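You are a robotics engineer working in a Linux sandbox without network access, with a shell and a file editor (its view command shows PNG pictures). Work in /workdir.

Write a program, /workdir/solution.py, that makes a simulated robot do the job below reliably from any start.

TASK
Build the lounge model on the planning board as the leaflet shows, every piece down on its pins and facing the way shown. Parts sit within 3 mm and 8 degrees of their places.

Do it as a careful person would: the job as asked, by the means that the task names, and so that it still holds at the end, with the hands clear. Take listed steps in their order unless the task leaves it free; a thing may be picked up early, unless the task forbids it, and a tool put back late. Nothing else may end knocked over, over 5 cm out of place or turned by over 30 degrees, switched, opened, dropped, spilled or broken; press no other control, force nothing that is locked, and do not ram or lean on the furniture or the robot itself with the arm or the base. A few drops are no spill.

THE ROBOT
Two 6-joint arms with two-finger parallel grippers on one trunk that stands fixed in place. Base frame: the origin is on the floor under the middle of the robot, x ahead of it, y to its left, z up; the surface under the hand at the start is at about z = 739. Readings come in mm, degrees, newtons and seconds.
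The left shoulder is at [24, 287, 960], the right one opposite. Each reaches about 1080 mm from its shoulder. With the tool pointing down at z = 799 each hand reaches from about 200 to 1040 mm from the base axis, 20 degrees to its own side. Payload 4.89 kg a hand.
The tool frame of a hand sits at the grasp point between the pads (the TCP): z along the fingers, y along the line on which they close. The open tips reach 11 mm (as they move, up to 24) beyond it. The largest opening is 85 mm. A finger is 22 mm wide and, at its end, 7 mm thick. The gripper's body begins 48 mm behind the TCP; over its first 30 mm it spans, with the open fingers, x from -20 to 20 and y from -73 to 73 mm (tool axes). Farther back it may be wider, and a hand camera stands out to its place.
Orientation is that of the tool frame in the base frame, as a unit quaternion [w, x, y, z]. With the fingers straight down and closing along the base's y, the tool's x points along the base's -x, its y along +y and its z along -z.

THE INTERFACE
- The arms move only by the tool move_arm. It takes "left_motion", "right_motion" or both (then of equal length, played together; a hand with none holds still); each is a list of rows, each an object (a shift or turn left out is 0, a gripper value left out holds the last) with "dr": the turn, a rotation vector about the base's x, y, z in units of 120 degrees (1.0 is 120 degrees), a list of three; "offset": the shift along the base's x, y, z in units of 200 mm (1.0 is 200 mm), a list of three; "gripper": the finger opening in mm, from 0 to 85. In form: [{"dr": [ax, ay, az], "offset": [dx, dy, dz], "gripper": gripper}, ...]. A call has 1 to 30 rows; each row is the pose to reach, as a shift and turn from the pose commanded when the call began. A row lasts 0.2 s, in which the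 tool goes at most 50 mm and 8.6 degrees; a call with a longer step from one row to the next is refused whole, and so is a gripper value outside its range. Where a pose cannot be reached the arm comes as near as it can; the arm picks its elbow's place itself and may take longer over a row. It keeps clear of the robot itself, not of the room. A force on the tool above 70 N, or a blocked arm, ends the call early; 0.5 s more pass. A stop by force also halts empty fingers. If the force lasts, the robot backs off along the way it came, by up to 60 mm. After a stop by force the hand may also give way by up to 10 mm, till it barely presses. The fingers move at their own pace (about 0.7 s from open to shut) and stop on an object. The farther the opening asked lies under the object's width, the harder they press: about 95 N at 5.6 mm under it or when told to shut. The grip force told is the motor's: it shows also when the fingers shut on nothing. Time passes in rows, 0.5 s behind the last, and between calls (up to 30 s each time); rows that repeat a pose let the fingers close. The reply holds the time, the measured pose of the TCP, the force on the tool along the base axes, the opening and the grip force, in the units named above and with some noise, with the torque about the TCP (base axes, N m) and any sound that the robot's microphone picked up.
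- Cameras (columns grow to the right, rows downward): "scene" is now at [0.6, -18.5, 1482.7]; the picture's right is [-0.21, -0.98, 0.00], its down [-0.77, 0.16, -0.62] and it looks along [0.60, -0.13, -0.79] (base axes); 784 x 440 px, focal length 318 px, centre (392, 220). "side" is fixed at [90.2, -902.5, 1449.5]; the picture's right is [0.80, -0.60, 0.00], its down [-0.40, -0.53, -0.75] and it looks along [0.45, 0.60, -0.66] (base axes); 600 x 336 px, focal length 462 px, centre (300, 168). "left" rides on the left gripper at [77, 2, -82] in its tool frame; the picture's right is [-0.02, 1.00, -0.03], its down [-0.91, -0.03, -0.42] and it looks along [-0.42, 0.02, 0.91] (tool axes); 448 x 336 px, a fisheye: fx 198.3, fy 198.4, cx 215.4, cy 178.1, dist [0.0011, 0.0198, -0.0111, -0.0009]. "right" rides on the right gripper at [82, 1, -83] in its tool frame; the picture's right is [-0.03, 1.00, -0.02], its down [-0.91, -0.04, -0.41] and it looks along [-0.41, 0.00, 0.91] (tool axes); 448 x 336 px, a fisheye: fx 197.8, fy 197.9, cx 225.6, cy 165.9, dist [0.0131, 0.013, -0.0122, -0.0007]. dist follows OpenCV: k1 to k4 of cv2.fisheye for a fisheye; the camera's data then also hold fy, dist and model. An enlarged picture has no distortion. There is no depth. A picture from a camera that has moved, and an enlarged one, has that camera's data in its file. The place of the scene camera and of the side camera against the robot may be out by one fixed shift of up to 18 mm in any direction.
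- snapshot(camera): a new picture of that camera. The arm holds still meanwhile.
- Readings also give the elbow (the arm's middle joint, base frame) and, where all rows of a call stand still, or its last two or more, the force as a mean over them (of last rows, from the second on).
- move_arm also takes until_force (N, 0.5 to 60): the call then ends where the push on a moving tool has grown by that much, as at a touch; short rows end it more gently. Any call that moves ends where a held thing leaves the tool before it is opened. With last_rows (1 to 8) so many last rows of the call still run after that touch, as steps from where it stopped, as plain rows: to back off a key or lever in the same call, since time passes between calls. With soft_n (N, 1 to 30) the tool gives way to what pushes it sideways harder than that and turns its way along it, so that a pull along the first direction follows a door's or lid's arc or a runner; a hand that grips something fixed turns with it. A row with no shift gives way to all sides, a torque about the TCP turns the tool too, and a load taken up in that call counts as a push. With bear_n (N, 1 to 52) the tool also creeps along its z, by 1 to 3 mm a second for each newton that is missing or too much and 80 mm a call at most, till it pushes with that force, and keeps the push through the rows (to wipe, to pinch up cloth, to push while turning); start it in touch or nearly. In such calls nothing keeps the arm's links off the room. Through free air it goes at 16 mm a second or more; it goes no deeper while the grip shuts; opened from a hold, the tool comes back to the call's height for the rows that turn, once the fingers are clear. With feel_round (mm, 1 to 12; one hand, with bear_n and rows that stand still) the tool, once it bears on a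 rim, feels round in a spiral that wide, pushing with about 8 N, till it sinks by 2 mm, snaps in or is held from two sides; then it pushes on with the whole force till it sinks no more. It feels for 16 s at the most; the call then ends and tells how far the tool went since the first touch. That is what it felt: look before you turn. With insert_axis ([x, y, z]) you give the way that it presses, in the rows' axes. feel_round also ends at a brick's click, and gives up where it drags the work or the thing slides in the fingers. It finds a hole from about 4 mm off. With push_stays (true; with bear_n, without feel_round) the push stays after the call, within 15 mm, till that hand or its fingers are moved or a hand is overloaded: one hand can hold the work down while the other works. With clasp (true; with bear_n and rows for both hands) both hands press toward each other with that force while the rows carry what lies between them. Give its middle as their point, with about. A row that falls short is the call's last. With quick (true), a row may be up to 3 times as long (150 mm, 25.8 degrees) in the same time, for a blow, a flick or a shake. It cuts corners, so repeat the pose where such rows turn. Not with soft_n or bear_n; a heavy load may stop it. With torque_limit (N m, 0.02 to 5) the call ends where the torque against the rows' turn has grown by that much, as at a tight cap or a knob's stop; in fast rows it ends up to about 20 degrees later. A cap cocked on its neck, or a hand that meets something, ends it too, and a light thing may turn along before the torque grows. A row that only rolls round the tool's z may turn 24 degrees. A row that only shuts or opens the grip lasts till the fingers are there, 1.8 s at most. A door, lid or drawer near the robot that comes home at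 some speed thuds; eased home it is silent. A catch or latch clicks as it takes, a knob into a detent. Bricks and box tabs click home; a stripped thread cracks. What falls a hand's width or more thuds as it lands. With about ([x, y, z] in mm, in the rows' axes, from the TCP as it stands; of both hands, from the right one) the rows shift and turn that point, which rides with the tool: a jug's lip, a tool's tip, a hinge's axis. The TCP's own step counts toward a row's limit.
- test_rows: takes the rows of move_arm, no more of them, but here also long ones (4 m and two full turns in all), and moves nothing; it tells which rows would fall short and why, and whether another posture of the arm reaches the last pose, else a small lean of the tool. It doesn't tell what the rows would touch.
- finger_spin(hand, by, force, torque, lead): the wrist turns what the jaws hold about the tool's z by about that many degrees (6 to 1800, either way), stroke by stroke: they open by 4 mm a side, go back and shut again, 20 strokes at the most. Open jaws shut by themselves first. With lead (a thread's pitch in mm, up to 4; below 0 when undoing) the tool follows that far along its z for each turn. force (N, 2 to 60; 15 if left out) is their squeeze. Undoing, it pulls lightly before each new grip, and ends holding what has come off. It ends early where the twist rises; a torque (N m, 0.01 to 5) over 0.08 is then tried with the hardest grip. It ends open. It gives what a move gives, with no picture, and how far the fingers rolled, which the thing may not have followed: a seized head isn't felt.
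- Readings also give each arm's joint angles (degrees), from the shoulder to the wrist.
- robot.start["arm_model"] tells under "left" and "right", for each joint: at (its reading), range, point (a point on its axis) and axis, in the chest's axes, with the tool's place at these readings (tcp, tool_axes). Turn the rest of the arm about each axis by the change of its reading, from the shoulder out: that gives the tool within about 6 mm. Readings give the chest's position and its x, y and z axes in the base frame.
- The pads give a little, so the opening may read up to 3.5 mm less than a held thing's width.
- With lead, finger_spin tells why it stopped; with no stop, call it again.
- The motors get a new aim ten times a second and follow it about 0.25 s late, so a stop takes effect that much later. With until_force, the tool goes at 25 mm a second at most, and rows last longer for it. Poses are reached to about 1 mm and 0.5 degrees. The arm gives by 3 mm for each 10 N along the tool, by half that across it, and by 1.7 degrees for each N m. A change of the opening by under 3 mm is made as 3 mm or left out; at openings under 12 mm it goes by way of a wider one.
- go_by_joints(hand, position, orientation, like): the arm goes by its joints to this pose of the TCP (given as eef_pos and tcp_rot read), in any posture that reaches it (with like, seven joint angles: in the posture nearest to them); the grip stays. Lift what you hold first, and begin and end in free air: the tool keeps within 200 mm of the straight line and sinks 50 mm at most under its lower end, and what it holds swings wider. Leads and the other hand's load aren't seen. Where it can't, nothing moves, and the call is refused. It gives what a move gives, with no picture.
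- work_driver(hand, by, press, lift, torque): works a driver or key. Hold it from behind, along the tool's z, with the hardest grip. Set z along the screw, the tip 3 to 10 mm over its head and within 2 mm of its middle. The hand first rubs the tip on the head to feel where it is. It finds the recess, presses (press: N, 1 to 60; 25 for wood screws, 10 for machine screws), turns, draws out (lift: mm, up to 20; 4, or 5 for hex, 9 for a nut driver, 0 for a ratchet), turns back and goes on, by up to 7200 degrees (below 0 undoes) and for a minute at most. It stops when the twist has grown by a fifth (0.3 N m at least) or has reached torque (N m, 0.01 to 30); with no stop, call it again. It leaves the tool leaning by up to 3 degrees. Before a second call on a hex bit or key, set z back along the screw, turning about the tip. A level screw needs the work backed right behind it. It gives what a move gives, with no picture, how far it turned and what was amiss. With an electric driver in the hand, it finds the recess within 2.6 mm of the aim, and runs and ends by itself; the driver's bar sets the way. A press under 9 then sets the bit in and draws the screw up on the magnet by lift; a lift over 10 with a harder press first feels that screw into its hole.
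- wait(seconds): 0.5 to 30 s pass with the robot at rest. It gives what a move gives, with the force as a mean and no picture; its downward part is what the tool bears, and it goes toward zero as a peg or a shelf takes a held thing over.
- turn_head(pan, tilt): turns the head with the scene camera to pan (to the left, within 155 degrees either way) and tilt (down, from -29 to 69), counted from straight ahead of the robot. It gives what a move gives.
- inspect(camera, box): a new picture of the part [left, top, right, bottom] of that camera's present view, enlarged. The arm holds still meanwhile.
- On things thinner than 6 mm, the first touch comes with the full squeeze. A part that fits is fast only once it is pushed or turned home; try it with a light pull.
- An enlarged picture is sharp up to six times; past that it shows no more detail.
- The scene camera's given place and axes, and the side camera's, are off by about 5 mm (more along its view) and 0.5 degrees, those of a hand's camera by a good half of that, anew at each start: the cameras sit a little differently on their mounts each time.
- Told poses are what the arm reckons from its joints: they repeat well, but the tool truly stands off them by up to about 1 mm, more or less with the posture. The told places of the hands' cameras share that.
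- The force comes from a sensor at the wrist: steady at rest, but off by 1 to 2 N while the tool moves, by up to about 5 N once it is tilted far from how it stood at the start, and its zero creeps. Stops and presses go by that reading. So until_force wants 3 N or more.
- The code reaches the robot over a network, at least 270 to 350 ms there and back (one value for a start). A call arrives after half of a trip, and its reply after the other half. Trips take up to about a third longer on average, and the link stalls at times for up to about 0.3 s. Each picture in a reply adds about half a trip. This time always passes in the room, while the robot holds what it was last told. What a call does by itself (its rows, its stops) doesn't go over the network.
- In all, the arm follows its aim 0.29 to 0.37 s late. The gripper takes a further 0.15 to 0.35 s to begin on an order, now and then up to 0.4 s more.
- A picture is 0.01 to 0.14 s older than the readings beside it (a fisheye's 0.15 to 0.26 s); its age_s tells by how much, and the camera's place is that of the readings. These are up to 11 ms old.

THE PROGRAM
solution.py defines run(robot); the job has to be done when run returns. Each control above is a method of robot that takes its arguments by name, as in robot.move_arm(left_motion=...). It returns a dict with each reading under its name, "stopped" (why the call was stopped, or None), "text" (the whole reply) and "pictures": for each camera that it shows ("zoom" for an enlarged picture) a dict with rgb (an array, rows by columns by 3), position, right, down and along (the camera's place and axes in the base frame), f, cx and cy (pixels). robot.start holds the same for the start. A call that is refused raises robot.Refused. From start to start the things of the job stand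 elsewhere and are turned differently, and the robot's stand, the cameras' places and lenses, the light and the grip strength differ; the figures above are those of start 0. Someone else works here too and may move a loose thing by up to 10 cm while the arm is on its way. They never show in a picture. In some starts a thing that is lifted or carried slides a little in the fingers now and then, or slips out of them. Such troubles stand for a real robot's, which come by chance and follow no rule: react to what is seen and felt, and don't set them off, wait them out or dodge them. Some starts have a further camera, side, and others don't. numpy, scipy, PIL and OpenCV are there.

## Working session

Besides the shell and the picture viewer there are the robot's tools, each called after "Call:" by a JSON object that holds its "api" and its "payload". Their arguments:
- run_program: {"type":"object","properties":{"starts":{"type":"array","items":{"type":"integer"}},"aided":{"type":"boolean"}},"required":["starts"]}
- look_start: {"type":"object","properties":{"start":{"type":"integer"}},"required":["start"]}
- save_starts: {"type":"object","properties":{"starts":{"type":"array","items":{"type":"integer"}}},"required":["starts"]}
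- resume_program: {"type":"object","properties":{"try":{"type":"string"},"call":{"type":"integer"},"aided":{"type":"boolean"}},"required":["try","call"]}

Start 0 reads:
clock: 0.0
left_eef_pos: [603.4, 136.7, 1060.9]
left_tcp_rot: [0.002, 0.001, 1.0, 0.0]
left_wrist_force: [0.0, 0.0, 0.0]
left_wrist_torque: [0.0, 0.0, 0.0]
left_grip_width: 85.1
left_grasp_force: 0.1
left_joint angles: [14.9, 15.2, 0.0, 84.7, 100.1, 90.1, 14.9]
left_elbow: [166.0, 384.9, 1369.9]
right_eef_pos: [542.4, -414.5, 1046.4]
right_tcp_rot: [0.0, 0.0, 1.0, 0.0]
right_wrist_force: [0.0, 0.0, 0.0]
right_wrist_torque: [0.0, 0.0, 0.0]
right_grip_width: 85.1
right_grasp_force: 0.1
right_joint angles: [-15.5, -2.2, 0.0, 106.4, 104.2, 90.0, -15.5]
right_elbow: [46.0, -409.0, 1385.0]
chest position: [-0.2, -0.0, 960.0]
chest axes: [[1.0, 0.0, 0.0], [0.0, 1.0, 0.0], [0.0, 0.0, 1.0]]
head pan, tilt: [-12.0, 51.9]
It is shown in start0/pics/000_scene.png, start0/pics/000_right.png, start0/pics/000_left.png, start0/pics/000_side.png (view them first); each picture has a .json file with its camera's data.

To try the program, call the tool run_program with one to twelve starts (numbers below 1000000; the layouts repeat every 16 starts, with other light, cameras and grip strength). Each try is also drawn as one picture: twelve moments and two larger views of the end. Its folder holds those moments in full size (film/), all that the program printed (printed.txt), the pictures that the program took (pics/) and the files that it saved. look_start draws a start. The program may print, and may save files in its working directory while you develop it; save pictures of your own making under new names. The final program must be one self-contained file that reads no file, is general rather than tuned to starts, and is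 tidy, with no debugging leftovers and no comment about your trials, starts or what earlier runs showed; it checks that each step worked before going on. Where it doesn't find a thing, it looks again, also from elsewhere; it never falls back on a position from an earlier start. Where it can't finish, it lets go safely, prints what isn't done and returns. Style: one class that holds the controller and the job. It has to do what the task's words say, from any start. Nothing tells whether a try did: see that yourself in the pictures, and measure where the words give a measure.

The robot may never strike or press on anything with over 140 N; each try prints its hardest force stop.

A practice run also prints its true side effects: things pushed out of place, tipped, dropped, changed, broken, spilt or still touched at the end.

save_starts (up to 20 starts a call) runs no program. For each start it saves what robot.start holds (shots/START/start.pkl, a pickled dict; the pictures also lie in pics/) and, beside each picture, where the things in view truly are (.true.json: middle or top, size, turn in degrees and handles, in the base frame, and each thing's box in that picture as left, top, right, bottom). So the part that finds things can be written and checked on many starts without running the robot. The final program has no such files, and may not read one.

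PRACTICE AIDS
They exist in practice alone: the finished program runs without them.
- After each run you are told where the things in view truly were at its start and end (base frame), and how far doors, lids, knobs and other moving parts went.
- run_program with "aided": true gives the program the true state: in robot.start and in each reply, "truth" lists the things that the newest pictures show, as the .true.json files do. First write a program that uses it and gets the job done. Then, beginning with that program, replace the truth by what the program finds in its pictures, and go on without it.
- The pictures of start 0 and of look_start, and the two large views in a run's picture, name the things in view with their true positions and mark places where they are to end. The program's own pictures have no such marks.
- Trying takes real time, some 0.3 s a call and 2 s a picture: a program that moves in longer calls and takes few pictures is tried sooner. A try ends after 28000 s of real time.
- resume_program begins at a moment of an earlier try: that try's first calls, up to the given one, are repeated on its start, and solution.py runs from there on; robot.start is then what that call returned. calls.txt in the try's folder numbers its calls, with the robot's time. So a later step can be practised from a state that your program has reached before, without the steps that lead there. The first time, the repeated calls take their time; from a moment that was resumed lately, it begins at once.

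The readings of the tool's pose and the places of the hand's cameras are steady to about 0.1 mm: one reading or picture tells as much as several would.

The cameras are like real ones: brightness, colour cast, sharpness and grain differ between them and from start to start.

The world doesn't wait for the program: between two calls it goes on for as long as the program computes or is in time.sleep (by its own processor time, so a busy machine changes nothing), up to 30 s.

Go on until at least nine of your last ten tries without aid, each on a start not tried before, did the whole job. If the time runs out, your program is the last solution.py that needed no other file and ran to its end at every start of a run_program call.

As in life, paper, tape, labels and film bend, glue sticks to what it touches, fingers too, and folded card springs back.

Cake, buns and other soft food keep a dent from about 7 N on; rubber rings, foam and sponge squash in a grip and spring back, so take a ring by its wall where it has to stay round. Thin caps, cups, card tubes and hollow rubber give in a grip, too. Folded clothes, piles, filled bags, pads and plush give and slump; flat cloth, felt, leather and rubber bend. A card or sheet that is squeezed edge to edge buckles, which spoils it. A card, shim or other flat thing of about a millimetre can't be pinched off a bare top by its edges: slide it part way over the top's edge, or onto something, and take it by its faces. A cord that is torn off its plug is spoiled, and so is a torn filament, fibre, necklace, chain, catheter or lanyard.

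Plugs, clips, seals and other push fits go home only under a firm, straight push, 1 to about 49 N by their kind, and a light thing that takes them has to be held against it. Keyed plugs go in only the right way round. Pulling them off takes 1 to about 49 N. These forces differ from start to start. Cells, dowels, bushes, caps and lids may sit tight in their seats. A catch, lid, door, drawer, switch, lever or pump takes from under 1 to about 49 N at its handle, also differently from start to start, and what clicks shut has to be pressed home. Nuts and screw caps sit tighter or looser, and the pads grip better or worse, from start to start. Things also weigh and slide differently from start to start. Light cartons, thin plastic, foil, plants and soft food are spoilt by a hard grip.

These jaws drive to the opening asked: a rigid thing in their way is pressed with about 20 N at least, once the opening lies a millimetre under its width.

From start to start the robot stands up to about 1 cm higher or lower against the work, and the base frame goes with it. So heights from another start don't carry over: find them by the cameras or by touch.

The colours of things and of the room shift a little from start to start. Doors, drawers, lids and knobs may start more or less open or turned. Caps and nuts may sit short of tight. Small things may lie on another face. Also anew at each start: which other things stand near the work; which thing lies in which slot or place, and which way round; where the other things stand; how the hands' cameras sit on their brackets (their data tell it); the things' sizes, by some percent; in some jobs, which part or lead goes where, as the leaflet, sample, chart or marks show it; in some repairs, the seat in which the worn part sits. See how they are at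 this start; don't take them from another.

```bash
cd /workdir; ls -laR . | head -50; cat start0/pics/*.json; nproc; free -g; python3 -c "import cv2, scipy, numpy; print(cv2.__version__, scipy.__version__, numpy.__version__)"; pip list 2>/dev/null
```

```text
.:
total 16
drwxr-xr-x  4 agent agent 4096 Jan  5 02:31 .
drwxr-xr-x 22 root  root  4096 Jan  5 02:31 ..
drwxr-xr-x  2 agent agent 4096 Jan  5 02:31 pics
drwxr-xr-x  3 agent agent 4096 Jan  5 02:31 start0

./pics:
total 8
drwxr-xr-x 2 agent agent 4096 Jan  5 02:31 .
drwxr-xr-x 4 agent agent 4096 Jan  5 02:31 ..

./start0:
total 12
drwxr-xr-x 3 agent agent 4096 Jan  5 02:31 .
drwxr-xr-x 4 agent agent 4096 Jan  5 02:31 ..
drwxr-xr-x 2 agent agent 4096 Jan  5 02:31 pics

./start0/pics:
total 1332
drwxr-xr-x 2 agent agent   4096 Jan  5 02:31 .
drwxr-xr-x 3 agent agent   4096 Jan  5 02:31 ..
-rw-r--r-- 1 agent agent    271 Jan  1  1970 000_left.json
-rw-r--r-- 1 agent agent 217498 Jan  1  1970 000_left.png
-rw-r--r-- 1 agent agent    271 Jan  1  1970 000_right.json
-rw-r--r-- 1 agent agent 235334 Jan  1  1970 000_right.png
-rw-r--r-- 1 agent agent    193 Jan  1  1970 000_scene.json
-rw-r--r-- 1 agent agent 542504 Jan  1  1970 000_scene.png
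-rw-r--r-- 1 agent agent    196 Jan  1  1970 000_side.json
-rw-r--r-- 1 agent agent 332440 Jan  1  1970 000_side.png
{"position": [526.2, 138.8, 1143.2], "right": [0.0224, 0.9994, 0.0282], "down": [0.9063, -0.0322, 0.4213], "along": [0.422, 0.016, -0.9064], "f": 198.3, "cx": 215.4, "cy": 178.1, "fy": 198.4, "dist": [0.0011, 0.0198, -0.0111, -0.0009], "model": "fisheye", "age_s": 0.182}{"position": [460.8, -413.3, 1128.7], "right": [0.0339, 0.9993, 0.0171], "down": [0.9093, -0.0379, 0.4143], "along": [0.4147, 0.0014, -0.91], "f": 197.8, "cx": 225.6, "cy": 165.9, "fy": 197.9, "dist": [0.0131, 0.013, -0.0122, -0.0007], "model": "fisheye", "age_s": 0.231}{"position": [0.6, -18.5, 1482.7], "right": [-0.2085, -0.978, 0.0], "down": [-0.7694, 0.164, -0.6174], "along": [0.6038, -0.1287, -0.7867], "f": 318.3, "cx": 392.0, "cy": 220.0, "age_s": 0.037}{"position": [90.2, -902.5, 1449.5], "right": [0.7983, -0.6022, 0.0], "down": [-0.3973, -0.5268, -0.7514], "along": [0.4525, 0.5999, -0.6598], "f": 461.6, "cx": 300.0, "cy": 168.0, "age_s": 0.043}2
               total        used        free      shared  buff/cache   available
Mem:               3           0           3           0           0           3
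Swap:              0           0           0
4.12.0 1.16.1 2.3.5
```

View /workdir/start0/pics/000_scene.png

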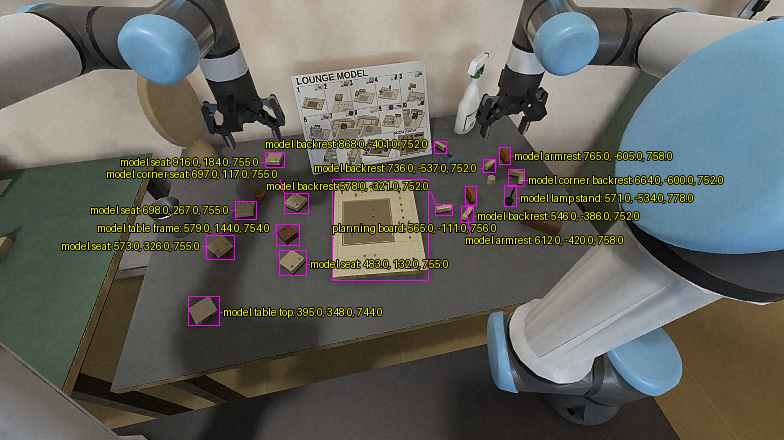

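View /workdir/start0/pics/000_right.png

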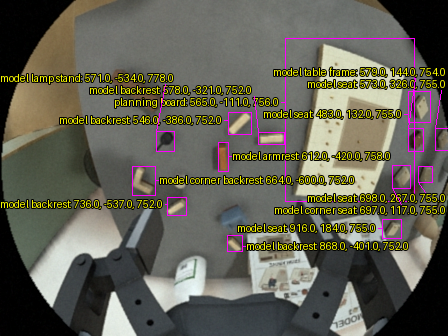

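View /workdir/start0/pics/000_left.png

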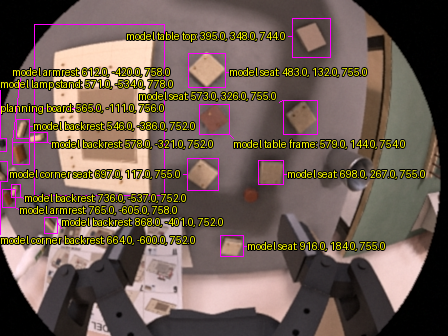

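View /workdir/start0/pics/000_side.png

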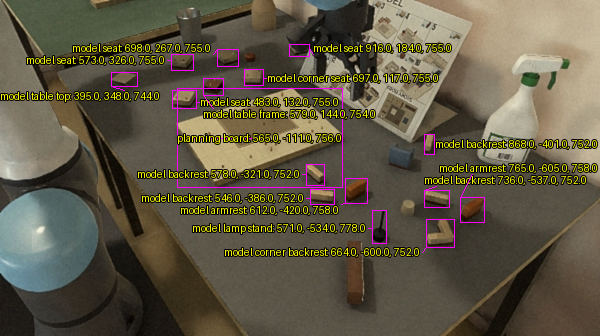

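Call:
{"api": "save_starts", "payload": {"starts": [0,1,2,3,4,5,6,7,8,9,10,11,12,13,14,15]}}

```text
shots/0: start.pkl, pics/000_scene.true.json, pics/000_right.true.json, pics/000_left.true.json, pics/000_side.true.json
shots/1: start.pkl, pics/000_scene.true.json, pics/000_right.true.json, pics/000_left.true.json, pics/000_side.true.json
shots/2: start.pkl, pics/000_scene.true.json, pics/000_right.true.json, pics/000_left.true.json, pics/000_side.true.json
shots/3: start.pkl, pics/000_scene.true.json, pics/000_right.true.json, pics/000_left.true.json, pics/000_side.true.json
shots/4: start.pkl, pics/000_scene.true.json, pics/000_right.true.json, pics/000_left.true.json, pics/000_side.true.json
shots/5: start.pkl, pics/000_scene.true.json, pics/000_right.true.json, pics/000_left.true.json, pics/000_side.true.json
shots/6: start.pkl, pics/000_scene.true.json, pics/000_right.true.json, pics/000_left.true.json, pics/000_side.true.json
shots/7: start.pkl, pics/000_scene.true.json, pics/000_right.true.json, pics/000_left.true.json, pics/000_side.true.json
shots/8: start.pkl, pics/000_scene.true.json, pics/000_right.true.json, pics/000_left.true.json, pics/000_side.true.json
shots/9: start.pkl, pics/000_scene.true.json, pics/000_right.true.json, pics/000_left.true.json, pics/000_side.true.json
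shots/10: start.pkl, pics/000_scene.true.json, pics/000_right.true.json, pics/000_left.true.json, pics/000_side.true.json
shots/11: start.pkl, pics/000_scene.true.json, pics/000_right.true.json, pics/000_left.true.json, pics/000_side.true.json
shots/12: start.pkl, pics/000_scene.true.json, pics/000_right.true.json, pics/000_left.true.json, pics/000_side.true.json
shots/13: start.pkl, pics/000_scene.true.json, pics/000_right.true.json, pics/000_left.true.json, pics/000_side.true.json
shots/14: start.pkl, pics/000_scene.true.json, pics/000_right.true.json, pics/000_left.true.json, pics/000_side.true.json
shots/15: start.pkl, pics/000_scene.true.json, pics/000_right.true.json, pics/000_left.true.json, pics/000_side.true.json
```

```bash
cd /workdir; ls -R shots | head -40; cat shots/0/pics/*scene.true.json
```

```text
shots:
0
1
10
11
12
13
14
15
2
3
4
5
6
7
8
9

shots/0:
pics
start.pkl

shots/0/pics:
000_left.json
000_left.png
000_left.true.json
000_right.json
000_right.png
000_right.true.json
000_scene.json
000_scene.png
000_scene.true.json
000_side.json
000_side.png
000_side.true.json

shots/1:
pics
start.pkl

{"time_s": 0.0, "things": [{"name": "planning board", "centre": [565.0, -111.0, 756.0], "size": [336.0, 247.0, 34.0], "yaw": 173.0, "tilt": 0, "foot_top_z": [739.0, 773.0], "box": [332, 179, 428, 280]}, {"name": "model seat", "centre": [483.0, 132.0, 755.0], "size": [49.0, 49.0, 31.0], "yaw": 134.0, "tilt": 0, "foot_top_z": [739.0, 770.0], "box": [279, 250, 306, 275]}, {"name": "model backrest", "centre": [736.0, -537.0, 752.0], "size": [48.0, 15.0, 25.0], "yaw": 123.0, "tilt": 0, "foot_top_z": [739.0, 764.0], "box": [483, 159, 495, 172]}, {"name": "model seat", "centre": [573.0, 326.0, 755.0], "size": [49.0, 49.0, 31.0], "yaw": 131.0, "tilt": 0, "foot_top_z": [739.0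, 770.0], "box": [206, 235, 234, 259]}, {"name": "model corner backrest", "centre": [664.0, -600.0, 752.0], "size": [49.0, 49.0, 25.0], "yaw": 149.0, "tilt": 0, "foot_top_z": [739.0, 764.0], "box": [508, 169, 524, 186]}, {"name": "model backrest", "centre": [578.0, -321.0, 752.0], "size": [48.0, 15.0, 25.0], "yaw": 92.0, "tilt": 0, "foot_top_z": [739.0, 764.0], "box": [435, 204, 452, 215]}, {"name": "model seat", "centre": [916.0, 184.0, 755.0], "size": [49.0, 49.0, 31.0], "yaw": 75.0, "tilt": 0, "foot_top_z": [739.0, 770.0], "box": [265, 152, 284, 167]}, {"name": "model backrest", "centre": [546.0, -386.0, 752.0], "size": [48.0, 15.0, 25.0], "yaw": 133.0, "tilt": 0, "foot_top_z": [739.0, 764.0], "box": [461, 206, 473, 222]}, {"name": "model table top", "centre": [395.0, 348.0, 744.0], "size": [51.0, 51.0, 10.0], "yaw": 30.0, "tilt": 0, "foot_top_z": [739.0, 749.0], "box": [188, 296, 219, 325]}, {"name": "model seat", "centre": [698.0, 267.0, 755.0], "size": [49.0, 49.0, 31.0], "yaw": -93.0, "tilt": 0, "foot_top_z": [739.0, 770.0], "box": [235, 201, 256, 219]}, {"name": "model backrest", "centre": [868.0, -401.0, 752.0], "size": [48.0, 15.0, 25.0], "yaw": 33.0, "tilt": 0, "foot_top_z": [739.0, 764.0], "box": [434, 141, 446, 153]}, {"name": "model corner seat", "centre": [697.0, 117.0, 755.0], "size": [49.0, 49.0, 31.0], "yaw": 141.0, "tilt": 0, "foot_top_z": [739.0, 770.0], "box": [284, 193, 308, 213]}, {"name": "model lamp stand", "centre": [571.0, -534.0, 778.0], "size": [26.0, 26.0, 77.0], "yaw": -76.0, "tilt": 0, "foot_top_z": [739.0, 816.0], "box": [504, 185, 516, 206]}, {"name": "model armrest", "centre": [765.0, -605.0, 758.0], "size": [49.0, 16.0, 38.0], "yaw": -2.0, "tilt": 0, "foot_top_z": [739.0, 777.0], "box": [499, 147, 510, 164]}, {"name": "model armrest",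 "centre": [612.0, -420.0, 758.0], "size": [49.0, 16.0, 38.0], "yaw": 1.0, "tilt": 0, "foot_top_z": [739.0, 777.0], "box": [465, 186, 476, 205]}, {"name": "model table frame", "centre": [579.0, 144.0, 754.0], "size": [42.0, 42.0, 29.0], "yaw": -145.0, "tilt": 0, "foot_top_z": [739.0, 768.0], "box": [276, 224, 299, 245]}]}
```

```bash
cd /workdir; cat > dump.py <<'E'
import json,glob,pickle,sys
for s in map(int,sys.argv[1:]):
    th={}
    for f in glob.glob(f'shots/{s}/pics/*.true.json'):
        d=json.load(open(f))
        for t in d['things']:
            th[(t['name'],tuple(t['centre']))]=t
        extra=[k for k in d if k not in('time_s','things')]
        if extra: print(extra)
    print('== start',s,len(th))
    for k in sorted(th):
        t=th[k]; print('  ',t['name'],t['centre'],t['size'],t['yaw'],t['tilt'],t['foot_top_z'],{a:t[a] for a in t if a not in('name','centre','size','yaw','tilt','foot_top_z','box')} or '')
E
python3 dump.py 1 2 3 4; python3 -c "
import pickle
d=pickle.load(open('shots/0/start.pkl','rb'))
for k,v in d.items():
    if k!='pictures': print(k,':',v)
print({k:list(v) for k,v in d['pictures'].items()})
"
```

```text
== start 1 16
   model armrest [555.0, -210.0, 755.0] [51.0, 16.0, 39.0] -81.0 0 [736.0, 775.0] 
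   model armrest [678.0, -224.0, 755.0] [51.0, 16.0, 39.0] 88.0 0 [736.0, 775.0] 
   model backrest [509.0, 222.0, 749.0] [50.0, 15.0, 25.0] 103.0 0 [736.0, 761.0] 
   model backrest [835.0, -314.0, 749.0] [50.0, 15.0, 25.0] -151.0 0 [736.0, 761.0] 
   model backrest [846.0, -130.0, 749.0] [50.0, 15.0, 25.0] 12.0 0 [736.0, 761.0] 
   model backrest [856.0, -187.0, 749.0] [50.0, 15.0, 25.0] 77.0 0 [736.0, 761.0] 
   model corner backrest [743.0, 574.0, 749.0] [50.0, 50.0, 25.0] 171.0 0 [736.0, 761.0] 
   model corner seat [753.0, 429.0, 752.0] [51.0, 51.0, 31.0] -135.0 0 [736.0, 768.0] 
   model lamp stand [462.0, -41.0, 776.0] [26.0, 26.0, 79.0] -100.0 0 [736.0, 815.0] 
   model seat [484.0, 43.0, 752.0] [51.0, 51.0, 31.0] -29.0 0 [736.0, 768.0] 
   model seat [588.0, 427.0, 752.0] [51.0, 51.0, 31.0] 83.0 0 [736.0, 768.0] 
   model seat [676.0, 379.0, 752.0] [51.0, 51.0, 31.0] 114.0 0 [736.0, 768.0] 
   model seat [747.0, -265.0, 752.0] [51.0, 51.0, 31.0] 96.0 0 [736.0, 768.0] 
   model table frame [543.0, 332.0, 751.0] [43.0, 43.0, 29.0] 22.0 0 [736.0, 766.0] 
   model table top [571.0, 580.0, 741.0] [53.0, 53.0, 10.0] -117.0 0 [736.0, 746.0] 
   planning board [716.0, 120.0, 753.0] [345.0, 254.0, 35.0] -89.0 0 [736.0, 771.0] 
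== start 2 16
   model armrest [481.0, 36.0, 749.0] [48.0, 15.0, 37.0] -98.0 0 [731.0, 767.0] 
   model armrest [815.0, -297.0, 749.0] [48.0, 15.0, 37.0] -115.0 0 [731.0, 767.0] 
   model backrest [421.0, -218.0, 743.0] [47.0, 14.0, 24.0] 125.0 0 [731.0, 755.0] 
   model backrest [508.0, -87.0, 743.0] [47.0, 14.0, 24.0] 2.0 0 [731.0, 755.0] 
   model backrest [538.0, 288.0, 743.0] [47.0, 14.0, 24.0] 84.0 0 [731.0, 755.0] 
   model backrest [769.0, -200.0, 743.0] [47.0, 14.0, 24.0] -94.0 0 [731.0, 755.0] 
   model corner backrest [880.0, -281.0, 743.0] [48.0, 48.0, 24.0] -147.0 0 [731.0, 755.0] 
   model corner seat [635.0, 345.0, 746.0] [48.0, 48.0, 30.0] -30.0 0 [731.0, 761.0] 
   model lamp stand [794.0, -136.0, 768.0] [25.0, 25.0, 75.0] -121.0 0 [731.0, 806.0] 
   model seat [450.0, 165.0, 746.0] [48.0, 48.0, 30.0] -166.0 0 [731.0, 761.0] 
   model seat [499.0, 400.0, 746.0] [48.0, 48.0, 30.0] -25.0 0 [731.0, 761.0] 
   model seat [700.0, 453.0, 746.0] [48.0, 48.0, 30.0] 39.0 0 [731.0, 761.0] 
   model seat [729.0, 300.0, 746.0] [48.0, 48.0, 30.0] -13.0 0 [731.0, 761.0] 
   model table frame [669.0, -350.0, 745.0] [41.0, 41.0, 28.0] -88.0 0 [731.0, 759.0] 
   model table top [488.0, 514.0, 735.0] [50.0, 50.0, 10.0] -45.0 0 [731.0, 740.0] 
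   planning board [710.0, 52.0, 747.0] [328.0, 242.0, 33.0] -79.0 0 [731.0, 763.0] 
== start 3 16
   model armrest [745.0, -373.0, 753.0] [47.0, 15.0, 36.0] -121.0 0 [735.0, 770.0] 
   model armrest [759.0, -183.0, 753.0] [47.0, 15.0, 36.0] -166.0 0 [735.0, 770.0] 
   model backrest [523.0, -581.0, 747.0] [46.0, 14.0, 23.0] -127.0 0 [735.0, 758.0] 
   model backrest [638.0, -375.0, 747.0] [46.0, 14.0, 23.0] 111.0 0 [735.0, 758.0] 
   model backrest [686.0, -282.0, 747.0] [46.0, 14.0, 23.0] 14.0 0 [735.0, 758.0] 
   model backrest [715.0, 189.0, 747.0] [46.0, 14.0, 23.0] -142.0 0 [735.0, 758.0] 
   model corner backrest [923.0, -368.0, 747.0] [46.0, 46.0, 23.0] -108.0 0 [735.0, 758.0] 
   model corner seat [817.0, -51.0, 749.0] [47.0, 47.0, 29.0] 124.0 0 [735.0, 764.0] 
   model lamp stand [758.0, -32.0, 771.0] [24.0, 24.0, 73.0] -7.0 0 [735.0, 808.0] 
   model seat [608.0, 322.0, 749.0] [47.0, 47.0, 29.0] -15.0 0 [735.0, 764.0] 
   model seat [640.0, 107.0, 749.0] [47.0, 47.0, 29.0] -168.0 0 [735.0, 764.0] 
   model seat [677.0, 22.0, 749.0] [47.0, 47.0, 29.0] -84.0 0 [735.0, 764.0] 
   model seat [679.0, -532.0, 749.0] [47.0, 47.0, 29.0] -24.0 0 [735.0, 764.0] 
   model table frame [396.0, 220.0, 748.0] [39.0, 39.0, 27.0] 0.0 0 [735.0, 762.0] 
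   model table top [765.0, 319.0, 739.0] [49.0, 49.0, 9.0] 8.0 0 [735.0, 744.0] 
   planning board [509.0, -134.0, 751.0] [319.0, 234.0, 32.0] -2.0 0 [735.0, 767.0] 
== start 4 16
   model armrest [686.0, -368.0, 749.0] [47.0, 15.0, 35.0] -173.0 0 [731.0, 767.0] 
   model armrest [700.0, -132.0, 749.0] [47.0, 15.0, 35.0] 49.0 0 [731.0, 767.0] 
   model backrest [503.0, -131.0, 743.0] [46.0, 14.0, 23.0] 171.0 0 [731.0, 755.0] 
   model backrest [595.0, -143.0, 743.0] [46.0, 14.0, 23.0] 36.0 0 [731.0, 755.0] 
   model backrest [608.0, -222.0, 743.0] [46.0, 14.0, 23.0] 98.0 0 [731.0, 755.0] 
   model backrest [963.0, -340.0, 743.0] [46.0, 14.0, 23.0] -11.0 0 [731.0, 755.0] 
   model corner backrest [657.0, 292.0, 743.0] [46.0, 46.0, 23.0] -111.0 0 [731.0, 755.0] 
   model corner seat [668.0, 527.0, 746.0] [47.0, 47.0, 29.0] 91.0 0 [731.0, 760.0] 
   model lamp stand [796.0, -125.0, 768.0] [24.0, 24.0, 73.0] -55.0 0 [731.0, 804.0] 
   model seat [700.0, 374.0, 746.0] [47.0, 47.0, 29.0] 81.0 0 [731.0, 760.0] 
   model seat [769.0, -200.0, 746.0] [47.0, 47.0, 29.0] -106.0 0 [731.0, 760.0] 
   model seat [853.0, 247.0, 746.0] [47.0, 47.0, 29.0] 58.0 0 [731.0, 760.0] 
   model seat [860.0, 501.0, 746.0] [47.0, 47.0, 29.0] 111.0 0 [731.0, 760.0] 
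   model table frame [586.0, 380.0, 745.0] [39.0, 39.0, 27.0] 85.0 0 [731.0, 758.0] 
   model table top [786.0, 302.0, 736.0] [48.0, 48.0, 9.0] -123.0 0 [731.0, 741.0] 
   planning board [696.0, 39.0, 747.0] [317.0, 233.0, 32.0] -165.0 0 [731.0, 763.0] 
stopped : None
text : clock: 0.0
left_eef_pos: [603.4, 136.7, 1060.9]
left_tcp_rot: [0.002, 0.001, 1.0, 0.0]
left_wrist_force: [0.0, 0.0, 0.0]
left_wrist_torque: [0.0, 0.0, 0.0]
left_grip_width: 85.1
left_grasp_force: 0.1
left_joint angles: [14.9, 15.2, 0.0, 84.7, 100.1, 90.1, 14.9]
left_elbow: [166.0, 384.9, 1369.9]
right_eef_pos: [542.4, -414.5, 1046.4]
right_tcp_rot: [0.0, 0.0, 1.0, 0.0]
right_wrist_force: [0.0, 0.0, 0.0]
right_wrist_torque: [0.0, 0.0, 0.0]
right_grip_width: 85.1
right_grasp_force: 0.1
right_joint angles: [-15.5, -2.2, 0.0, 106.4, 104.2, 90.0, -15.5]
right_elbow: [46.0, -409.0, 1385.0]
chest position: [-0.2, -0.0, 960.0]
chest axes: [[1.0, 0.0, 0.0], [0.0, 1.0, 0.0], [0.0, 0.0, 1.0]]
head pan, tilt: [-12.0, 51.9]
clock : 0.0
left_eef_pos : [603.4, 136.7, 1060.9]
left_tcp_rot : [0.002, 0.001, 1.0, 0.0]
left_wrist_force : [0.0, 0.0, 0.0]
left_wrist_torque : [0.0, 0.0, 0.0]
left_grip_width : 85.1
left_grasp_force : 0.1
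left_joint angles : [14.9, 15.2, 0.0, 84.7, 100.1, 90.1, 14.9]
left_elbow : [166.0, 384.9, 1369.9]
right_eef_pos : [542.4, -414.5, 1046.4]
right_tcp_rot : [0.0, 0.0, 1.0, 0.0]
right_wrist_force : [0.0, 0.0, 0.0]
right_wrist_torque : [0.0, 0.0, 0.0]
right_grip_width : 85.1
right_grasp_force : 0.1
right_joint angles : [-15.5, -2.2, 0.0, 106.4, 104.2, 90.0, -15.5]
right_elbow : [46.0, -409.0, 1385.0]
chest position : [-0.2, -0.0, 960.0]
chest axes : [[1.0, 0.0, 0.0], [0.0, 1.0, 0.0], [0.0, 0.0, 1.0]]
head pan, tilt : [-12.0, 51.9]
arm_model : {'left': {'at': [14.95, 15.18, 0.0, 84.73, 100.07, 90.05, 14.88], 'range': [[-170.0, 170.0], [-95.0, 112.0], [0.0, 0.0], [2.0, 164.0], [-66.0, 273.0], [-170.0, 170.0], [-175.0, 175.0]], 'point': [[60.0, 420.0, 0.0], [24.4, 286.7, 0.0], [24.4, 286.7, 0.0], [165.8, 384.5, 410.2], [538.8, 284.9, 342.7], [506.1, 162.2, 342.7], [603.0, 136.5, 242.9]], 'axis': [[0.0, 0.0, -1.0], [0.2579, 0.9662, 0.0], [0.0, 0.0, 0.0], [0.2579, 0.9662, 0.0], [-0.2579, -0.9662, 0.0], [0.9662, -0.2579, 0.0027], [-0.0028, -0.0002, 1.0]], 'slides': [False, False, False, False, False, False, False], 'tcp': [603.4, 136.5, 100.9], 'tool_axes': [[-1.0, 0.0011, -0.0028], [0.0011, 1.0, 0.0002], [0.0028, 0.0002, -1.0]]}, 'right': {'at': [-15.48, -2.21, 0.0, 106.42, 104.18, 90.0, -15.46], 'range': [[-170.0, 170.0], [-95.0, 112.0], [0.0, 0.0], [2.0, 164.0], [-66.0, 273.0], [-170.0, 170.0], [-175.0, 175.0]], 'point': [[60.0, -420.0, 0.0], [96.8, -287.0, 0.0], [96.8, -287.0, 0.0], [46.1, -408.9, 424.7], [412.3, -510.3, 328.5], [446.2, -387.9, 328.5], [542.5, -414.5, 228.4]], 'axis': [[0.0, 0.0, 1.0], [0.2668, 0.9637, 0.0], [0.0, 0.0, 0.0], [0.2668, 0.9637, 0.0], [-0.2668, -0.9637, 0.0], [-0.9637, 0.2668, 0.0006], [-0.0005, 0.0002, -1.0]], 'slides': [False, False, False, False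, False, False, False], 'tcp': [542.5, -414.5, 86.4], 'tool_axes': [[-1.0, 0.0002, 0.0005], [0.0002, 1.0, 0.0002], [-0.0005, 0.0002, -1.0]]}}
{'scene': ['position', 'right', 'down', 'along', 'f', 'cx', 'cy', 'age_s', 'rgb'], 'right': ['position', 'right', 'down', 'along', 'f', 'cx', 'cy', 'fy', 'dist', 'model', 'age_s', 'rgb'], 'left': ['position', 'right', 'down', 'along', 'f', 'cx', 'cy', 'fy', 'dist', 'model', 'age_s', 'rgb'], 'side': ['position', 'right', 'down', 'along', 'f', 'cx', 'cy', 'age_s', 'rgb']}
```

```bash
cd /workdir; python3 -c "
from PIL import Image
for j in range(4):
    W=Image.new('RGB',(784*2,440*2))
    for i in range(4):
        W.paste(Image.open(f'shots/{j*4+i}/pics/000_scene.png'),(784*(i%2),440*(i//2)))
    W.save(f'pics/m{j}.png')
"
```

```text
(no output)
```

View /workdir/pics/m0.png

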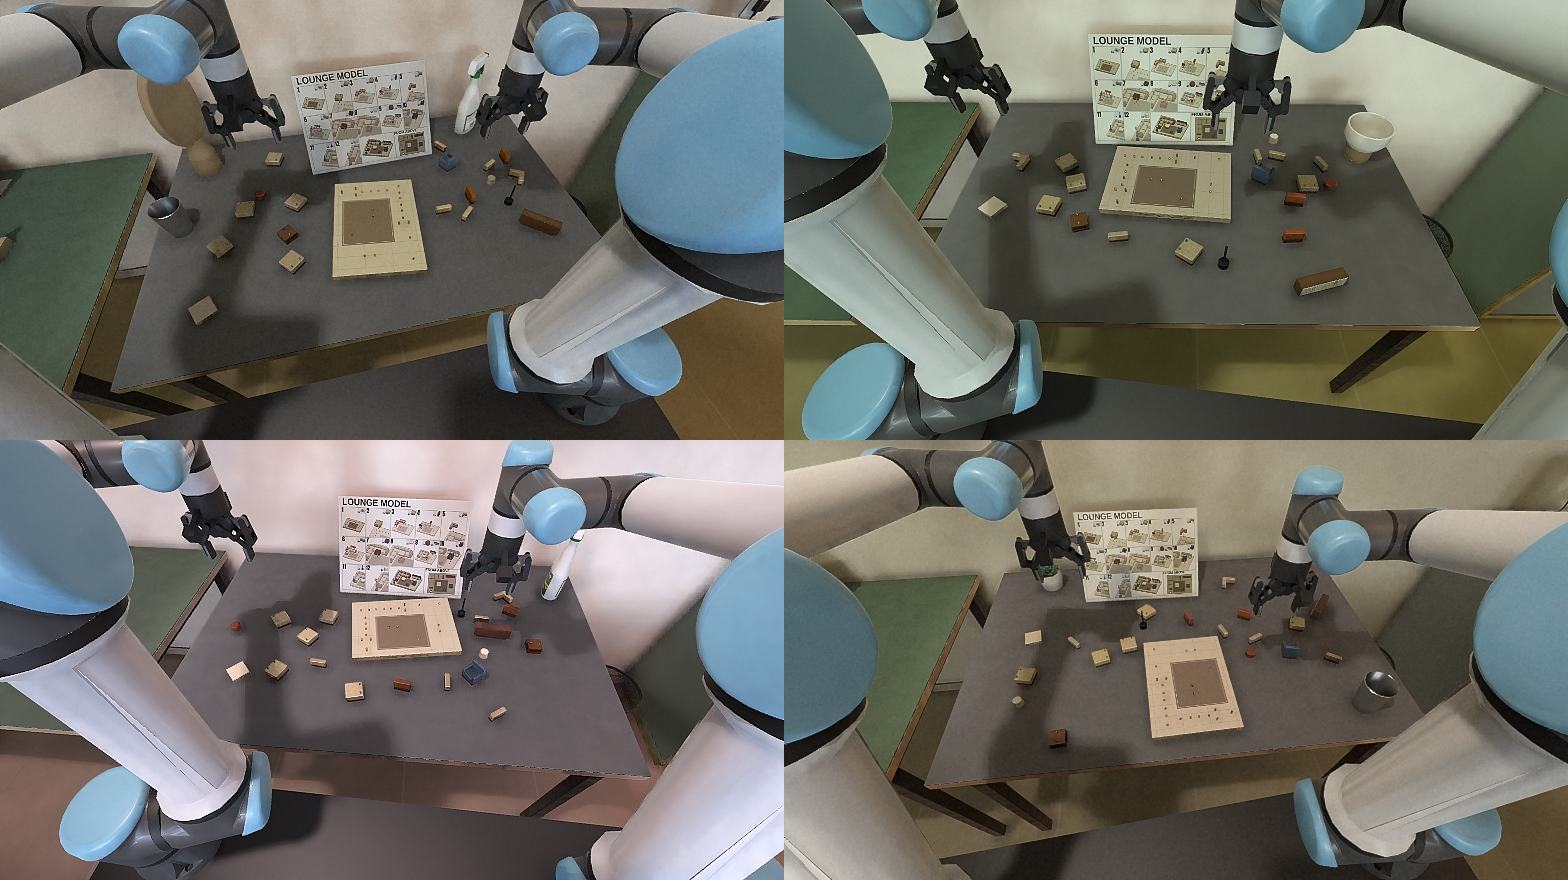

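```bash
cd /workdir; cat > solution.py <<'E'
import numpy as np
def run(robot):
    print(robot.start.get('truth'))
    def z(cam,box):
        r=robot.inspect(camera=cam,box=box)
        p=r['pictures']['zoom']
        print({k:(v.shape if k=='rgb' else v) for k,v in p.items()})
        return r
    r=z('scene',[285,55,440,180])
    print(r['text'])
    z('scene',[290,70,365,125])
    z('scene',[355,60,430,115])
    z('scene',[300,115,375,175])
    z('scene',[360,105,435,165])
    z('scene',[315,170,445,285])
    z('scene',[425,135,570,245])
    z('scene',[185,185,315,290])
E
```

```text
(no output)
```

Call:
{"api": "run_program", "payload": {"starts": [0], "aided": true}}

```text
start 0: the program ran to its end; ended at 4 s after 8 calls; force stops 0; side effects: none; picture: runs/002_start0/film.png
truly, at the start (base frame, mm): planning board middle [565.0, -111.0, 756.0], turned 173.0 degrees; model seat middle [483.0, 132.0, 755.0], turned 134.0 degrees; model backrest middle [736.0, -537.0, 752.0], turned 123.0 degrees; model seat middle [573.0, 326.0, 755.0], turned 131.0 degrees; model corner backrest middle [664.0, -600.0, 752.0], turned 149.0 degrees; model backrest middle [578.0, -321.0, 752.0], turned 92.0 degrees; model seat middle [916.0, 184.0, 755.0], turned 75.0 degrees; model backrest middle [546.0, -386.0, 752.0], turned 133.0 degrees; model table top middle [395.0, 348.0, 744.0], turned 30.0 degrees; model seat middle [698.0, 267.0, 755.0], turned -93.0 degrees; model backrest middle [868.0, -401.0, 752.0], turned 33.0 degrees; model corner seat middle [697.0, 117.0, 755.0], turned 141.0 degrees; model lamp stand middle [571.0, -534.0, 778.0], turned -76.0 degrees; model armrest middle [765.0, -605.0, 758.0], turned -2.0 degrees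; model armrest middle [612.0, -420.0, 758.0], turned 1.0 degrees; model table frame middle [579.0, 144.0, 754.0], turned -145.0 degrees
truly, at the end (base frame, mm): planning board middle [565.0, -111.0, 756.0], turned 173.0 degrees; model seat middle [483.0, 132.0, 755.0], turned 134.0 degrees; model backrest middle [736.0, -537.0, 752.0], turned 123.0 degrees; model seat middle [573.0, 326.0, 755.0], turned 131.0 degrees; model corner backrest middle [664.0, -600.0, 752.0], turned 149.0 degrees; model backrest middle [578.0, -321.0, 752.0], turned 92.0 degrees; model seat middle [916.0, 184.0, 755.0], turned 75.0 degrees; model backrest middle [546.0, -386.0, 752.0], turned 133.0 degrees; model table top middle [395.0, 348.0, 744.0], turned 30.0 degrees; model seat middle [698.0, 267.0, 755.0], turned -93.0 degrees; model backrest middle [868.0, -401.0, 752.0], turned 33.0 degrees; model corner seat middle [697.0, 117.0, 755.0], turned 141.0 degrees; model lamp stand middle [571.0, -534.0, 778.0], turned -76.0 degrees; model armrest middle [765.0, -605.0, 758.0], turned -2.0 degrees; model armrest middle [612.0, -420.0, 758.0], turned 1.0 degrees; model table frame middle [579.0, 144.0, 754.0], turned -145.0 degrees
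l armrest', 'centre': [612.0, -420.0, 758.0], 'size': [49.0, 16.0, 38.0], 'yaw': 1.0, 'tilt': 0, 'foot_top_z': [739.0, 777.0]}, {'name': 'model table frame', 'centre': [579.0, 144.0, 754.0], 'size': [42.0, 42.0, 29.0], 'yaw': -145.0, 'tilt': 0, 'foot_top_z': [739.0, 768.0]}]
{'position': array([ 6.0000e-01, -1.8500e+01,  1.4827e+03]), 'right': array([-0.2085, -0.978 ,  0.    ]), 'down': array([-0.7694,  0.164 , -0.6174]), 'along': array([ 0.6038, -0.1287, -0.7867]), 'f': 1120.4, 'cx': 495.8, 'cy': 580.8, 'age_s': 0.038, 'rgb': (440, 784, 3)}
3.52 times; it has an f, cx and cy of its own
{'position': array([ 6.0000e-01, -1.8500e+01,  1.4827e+03]), 'right': array([-0.2085, -0.978 ,  0.    ]), 'down': array([-0.7694,  0.164 , -0.6174]), 'along': array([ 0.6038, -0.1287, -0.7867]), 'f': 2546.4, 'cx': 908.0, 'cy': 1200.0, 'age_s': 0.027, 'rgb': (440, 784, 3)}
{'position': array([ 6.0000e-01, -1.8500e+01,  1.4827e+03]), 'right': array([-0.2085, -0.978 ,  0.    ]), 'down': array([-0.7694,  0.164 , -0.6174]), 'along': array([ 0.6038, -0.1287, -0.7867]), 'f': 2546.4, 'cx': 388.0, 'cy': 1280.0, 'age_s': 0.036, 'rgb': (440, 784, 3)}
{'position': array([ 6.0000e-01, -1.8500e+01,  1.4827e+03]), 'right': array([-0.2085, -0.978 ,  0.    ]), 'down': array([-0.7694,  0.164 , -0.6174]), 'along': array([ 0.6038, -0.1287, -0.7867]), 'f': 2334.2, 'cx': 791.7, 'cy': 770.0, 'age_s': 0.034, 'rgb': (440, 784, 3)}
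{'position': array([ 6.0000e-01, -1.8500e+01,  1.4827e+03]), 'right': array([-0.2085, -0.978 ,  0.    ]), 'down': array([-0.7694,  0.164 , -0.6174]), 'along': array([ 0.6038, -0.1287, -0.7867]), 'f': 2334.2, 'cx': 351.7, 'cy': 843.3, 'age_s': 0.033, 'rgb': (440, 784, 3)}
{'position': array([ 6.0000e-01, -1.8500e+01,  1.4827e+03]), 'right': array([-0.2085, -0.978 ,  0.    ]), 'down': array([-0.7694,  0.164 , -0.6174]), 'along': array([ 0.6038, -0.1287, -0.7867]), 'f': 1217.9, 'cx': 437.9, 'cy': 191.3, 'age_s': 0.019, 'rgb': (440, 784, 3)}
{'position': array([ 6.0000e-01, -1.8500e+01,  1.4827e+03]), 'right': array([-0.2085, -0.978 ,  0.    ]), 'down': array([-0.7694,  0.164 , -0.6174]), 'along': array([ 0.6038, -0.1287, -0.7867]), 'f': 1273.2, 'cx': -30.0, 'cy': 340.0, 'age_s': 0.037, 'rgb': (440, 784, 3)}
{'position': array([ 6.0000e-01, -1.8500e+01,  1.4827e+03]), 'right': array([-0.2085, -0.978 ,  0.    ]), 'down': array([-0.7694,  0.164 , -0.6174]), 'along': array([ 0.6038, -0.1287, -0.7867]), 'f': 1333.8, 'cx': 987.0, 'cy': 146.7, 'age_s': 0.036, 'rgb': (440, 784, 3)}
```

```bash
cd /workdir; ls -R runs/002_start0; cat runs/002_start0/calls.txt
```

```text
runs/002_start0:
calls.txt
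film
film.png
pics
printed.txt
solution.py

runs/002_start0/film:
00_0s.png
01_0s.png
02_0s.png
03_0s.png
04_0s.png
05_0s.png
06_4s.png
07_4s.png
08_4s.png
09_4s.png
10_4s.png
11_4s.png

runs/002_start0/pics:
000_left.json
000_left.png
000_right.json
000_right.png
000_scene.json
000_scene.png
000_side.json
000_side.png
001_zoom.json
001_zoom.png
002_zoom.json
002_zoom.png
003_zoom.json
003_zoom.png
004_zoom.json
004_zoom.png
005_zoom.json
005_zoom.png
006_zoom.json
006_zoom.png
007_zoom.json
007_zoom.png
008_zoom.json
008_zoom.png
1 0.2 s inspect
2 0.6 s inspect
3 1.1 s inspect
4 1.5 s inspect
5 1.9 s inspect
6 2.4 s inspect
7 2.8 s inspect
8 3.2 s inspect
```

View /workdir/runs/002_start0/film.png

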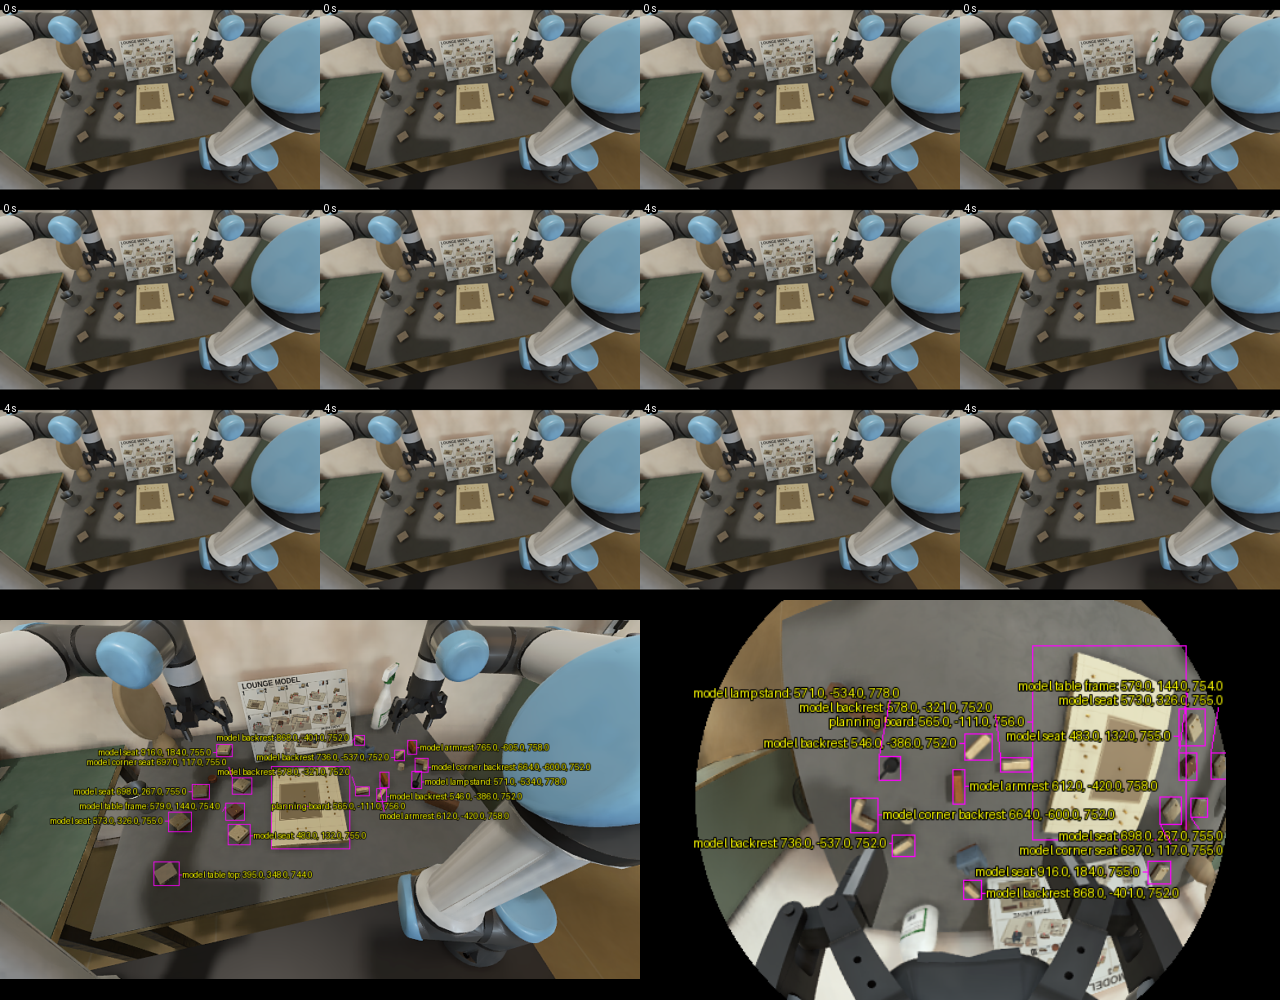

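View /workdir/runs/002_start0/pics/001_zoom.png

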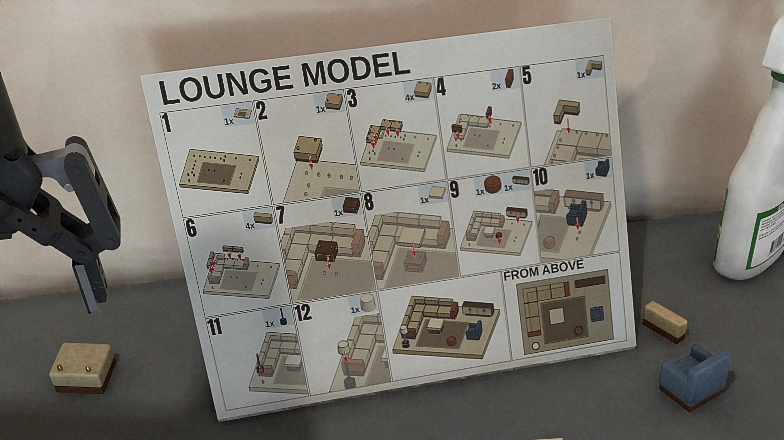

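```bash
cd /workdir; cat > mont.py <<'E'
import sys
from PIL import Image, ImageDraw
out=sys.argv[1]; cols=int(sys.argv[2]); sc=float(sys.argv[3]); fs=sys.argv[4:]
ims=[Image.open(f).convert('RGB') for f in fs]
ims=[i.resize((int(i.width*sc),int(i.height*sc)),Image.LANCZOS) for i in ims]
w=max(i.width for i in ims);h=max(i.height for i in ims)
W=Image.new('RGB',(w*cols,h*((len(ims)+cols-1)//cols)))
for k,i in enumerate(ims):
    ImageDraw.Draw(i).text((2,2),fs[k].split('/')[-1],fill=(255,255,0))
    W.paste(i,(w*(k%cols),h*(k//cols)))
W.save(out)
E
P=runs/002_start0/pics; python3 mont.py pics/a.png 2 1.2 $P/00[2-5]_zoom.png;  python3 mont.py pics/b.png 2 1.2 $P/00[6-8]_zoom.png
```

```text
(no output)
```

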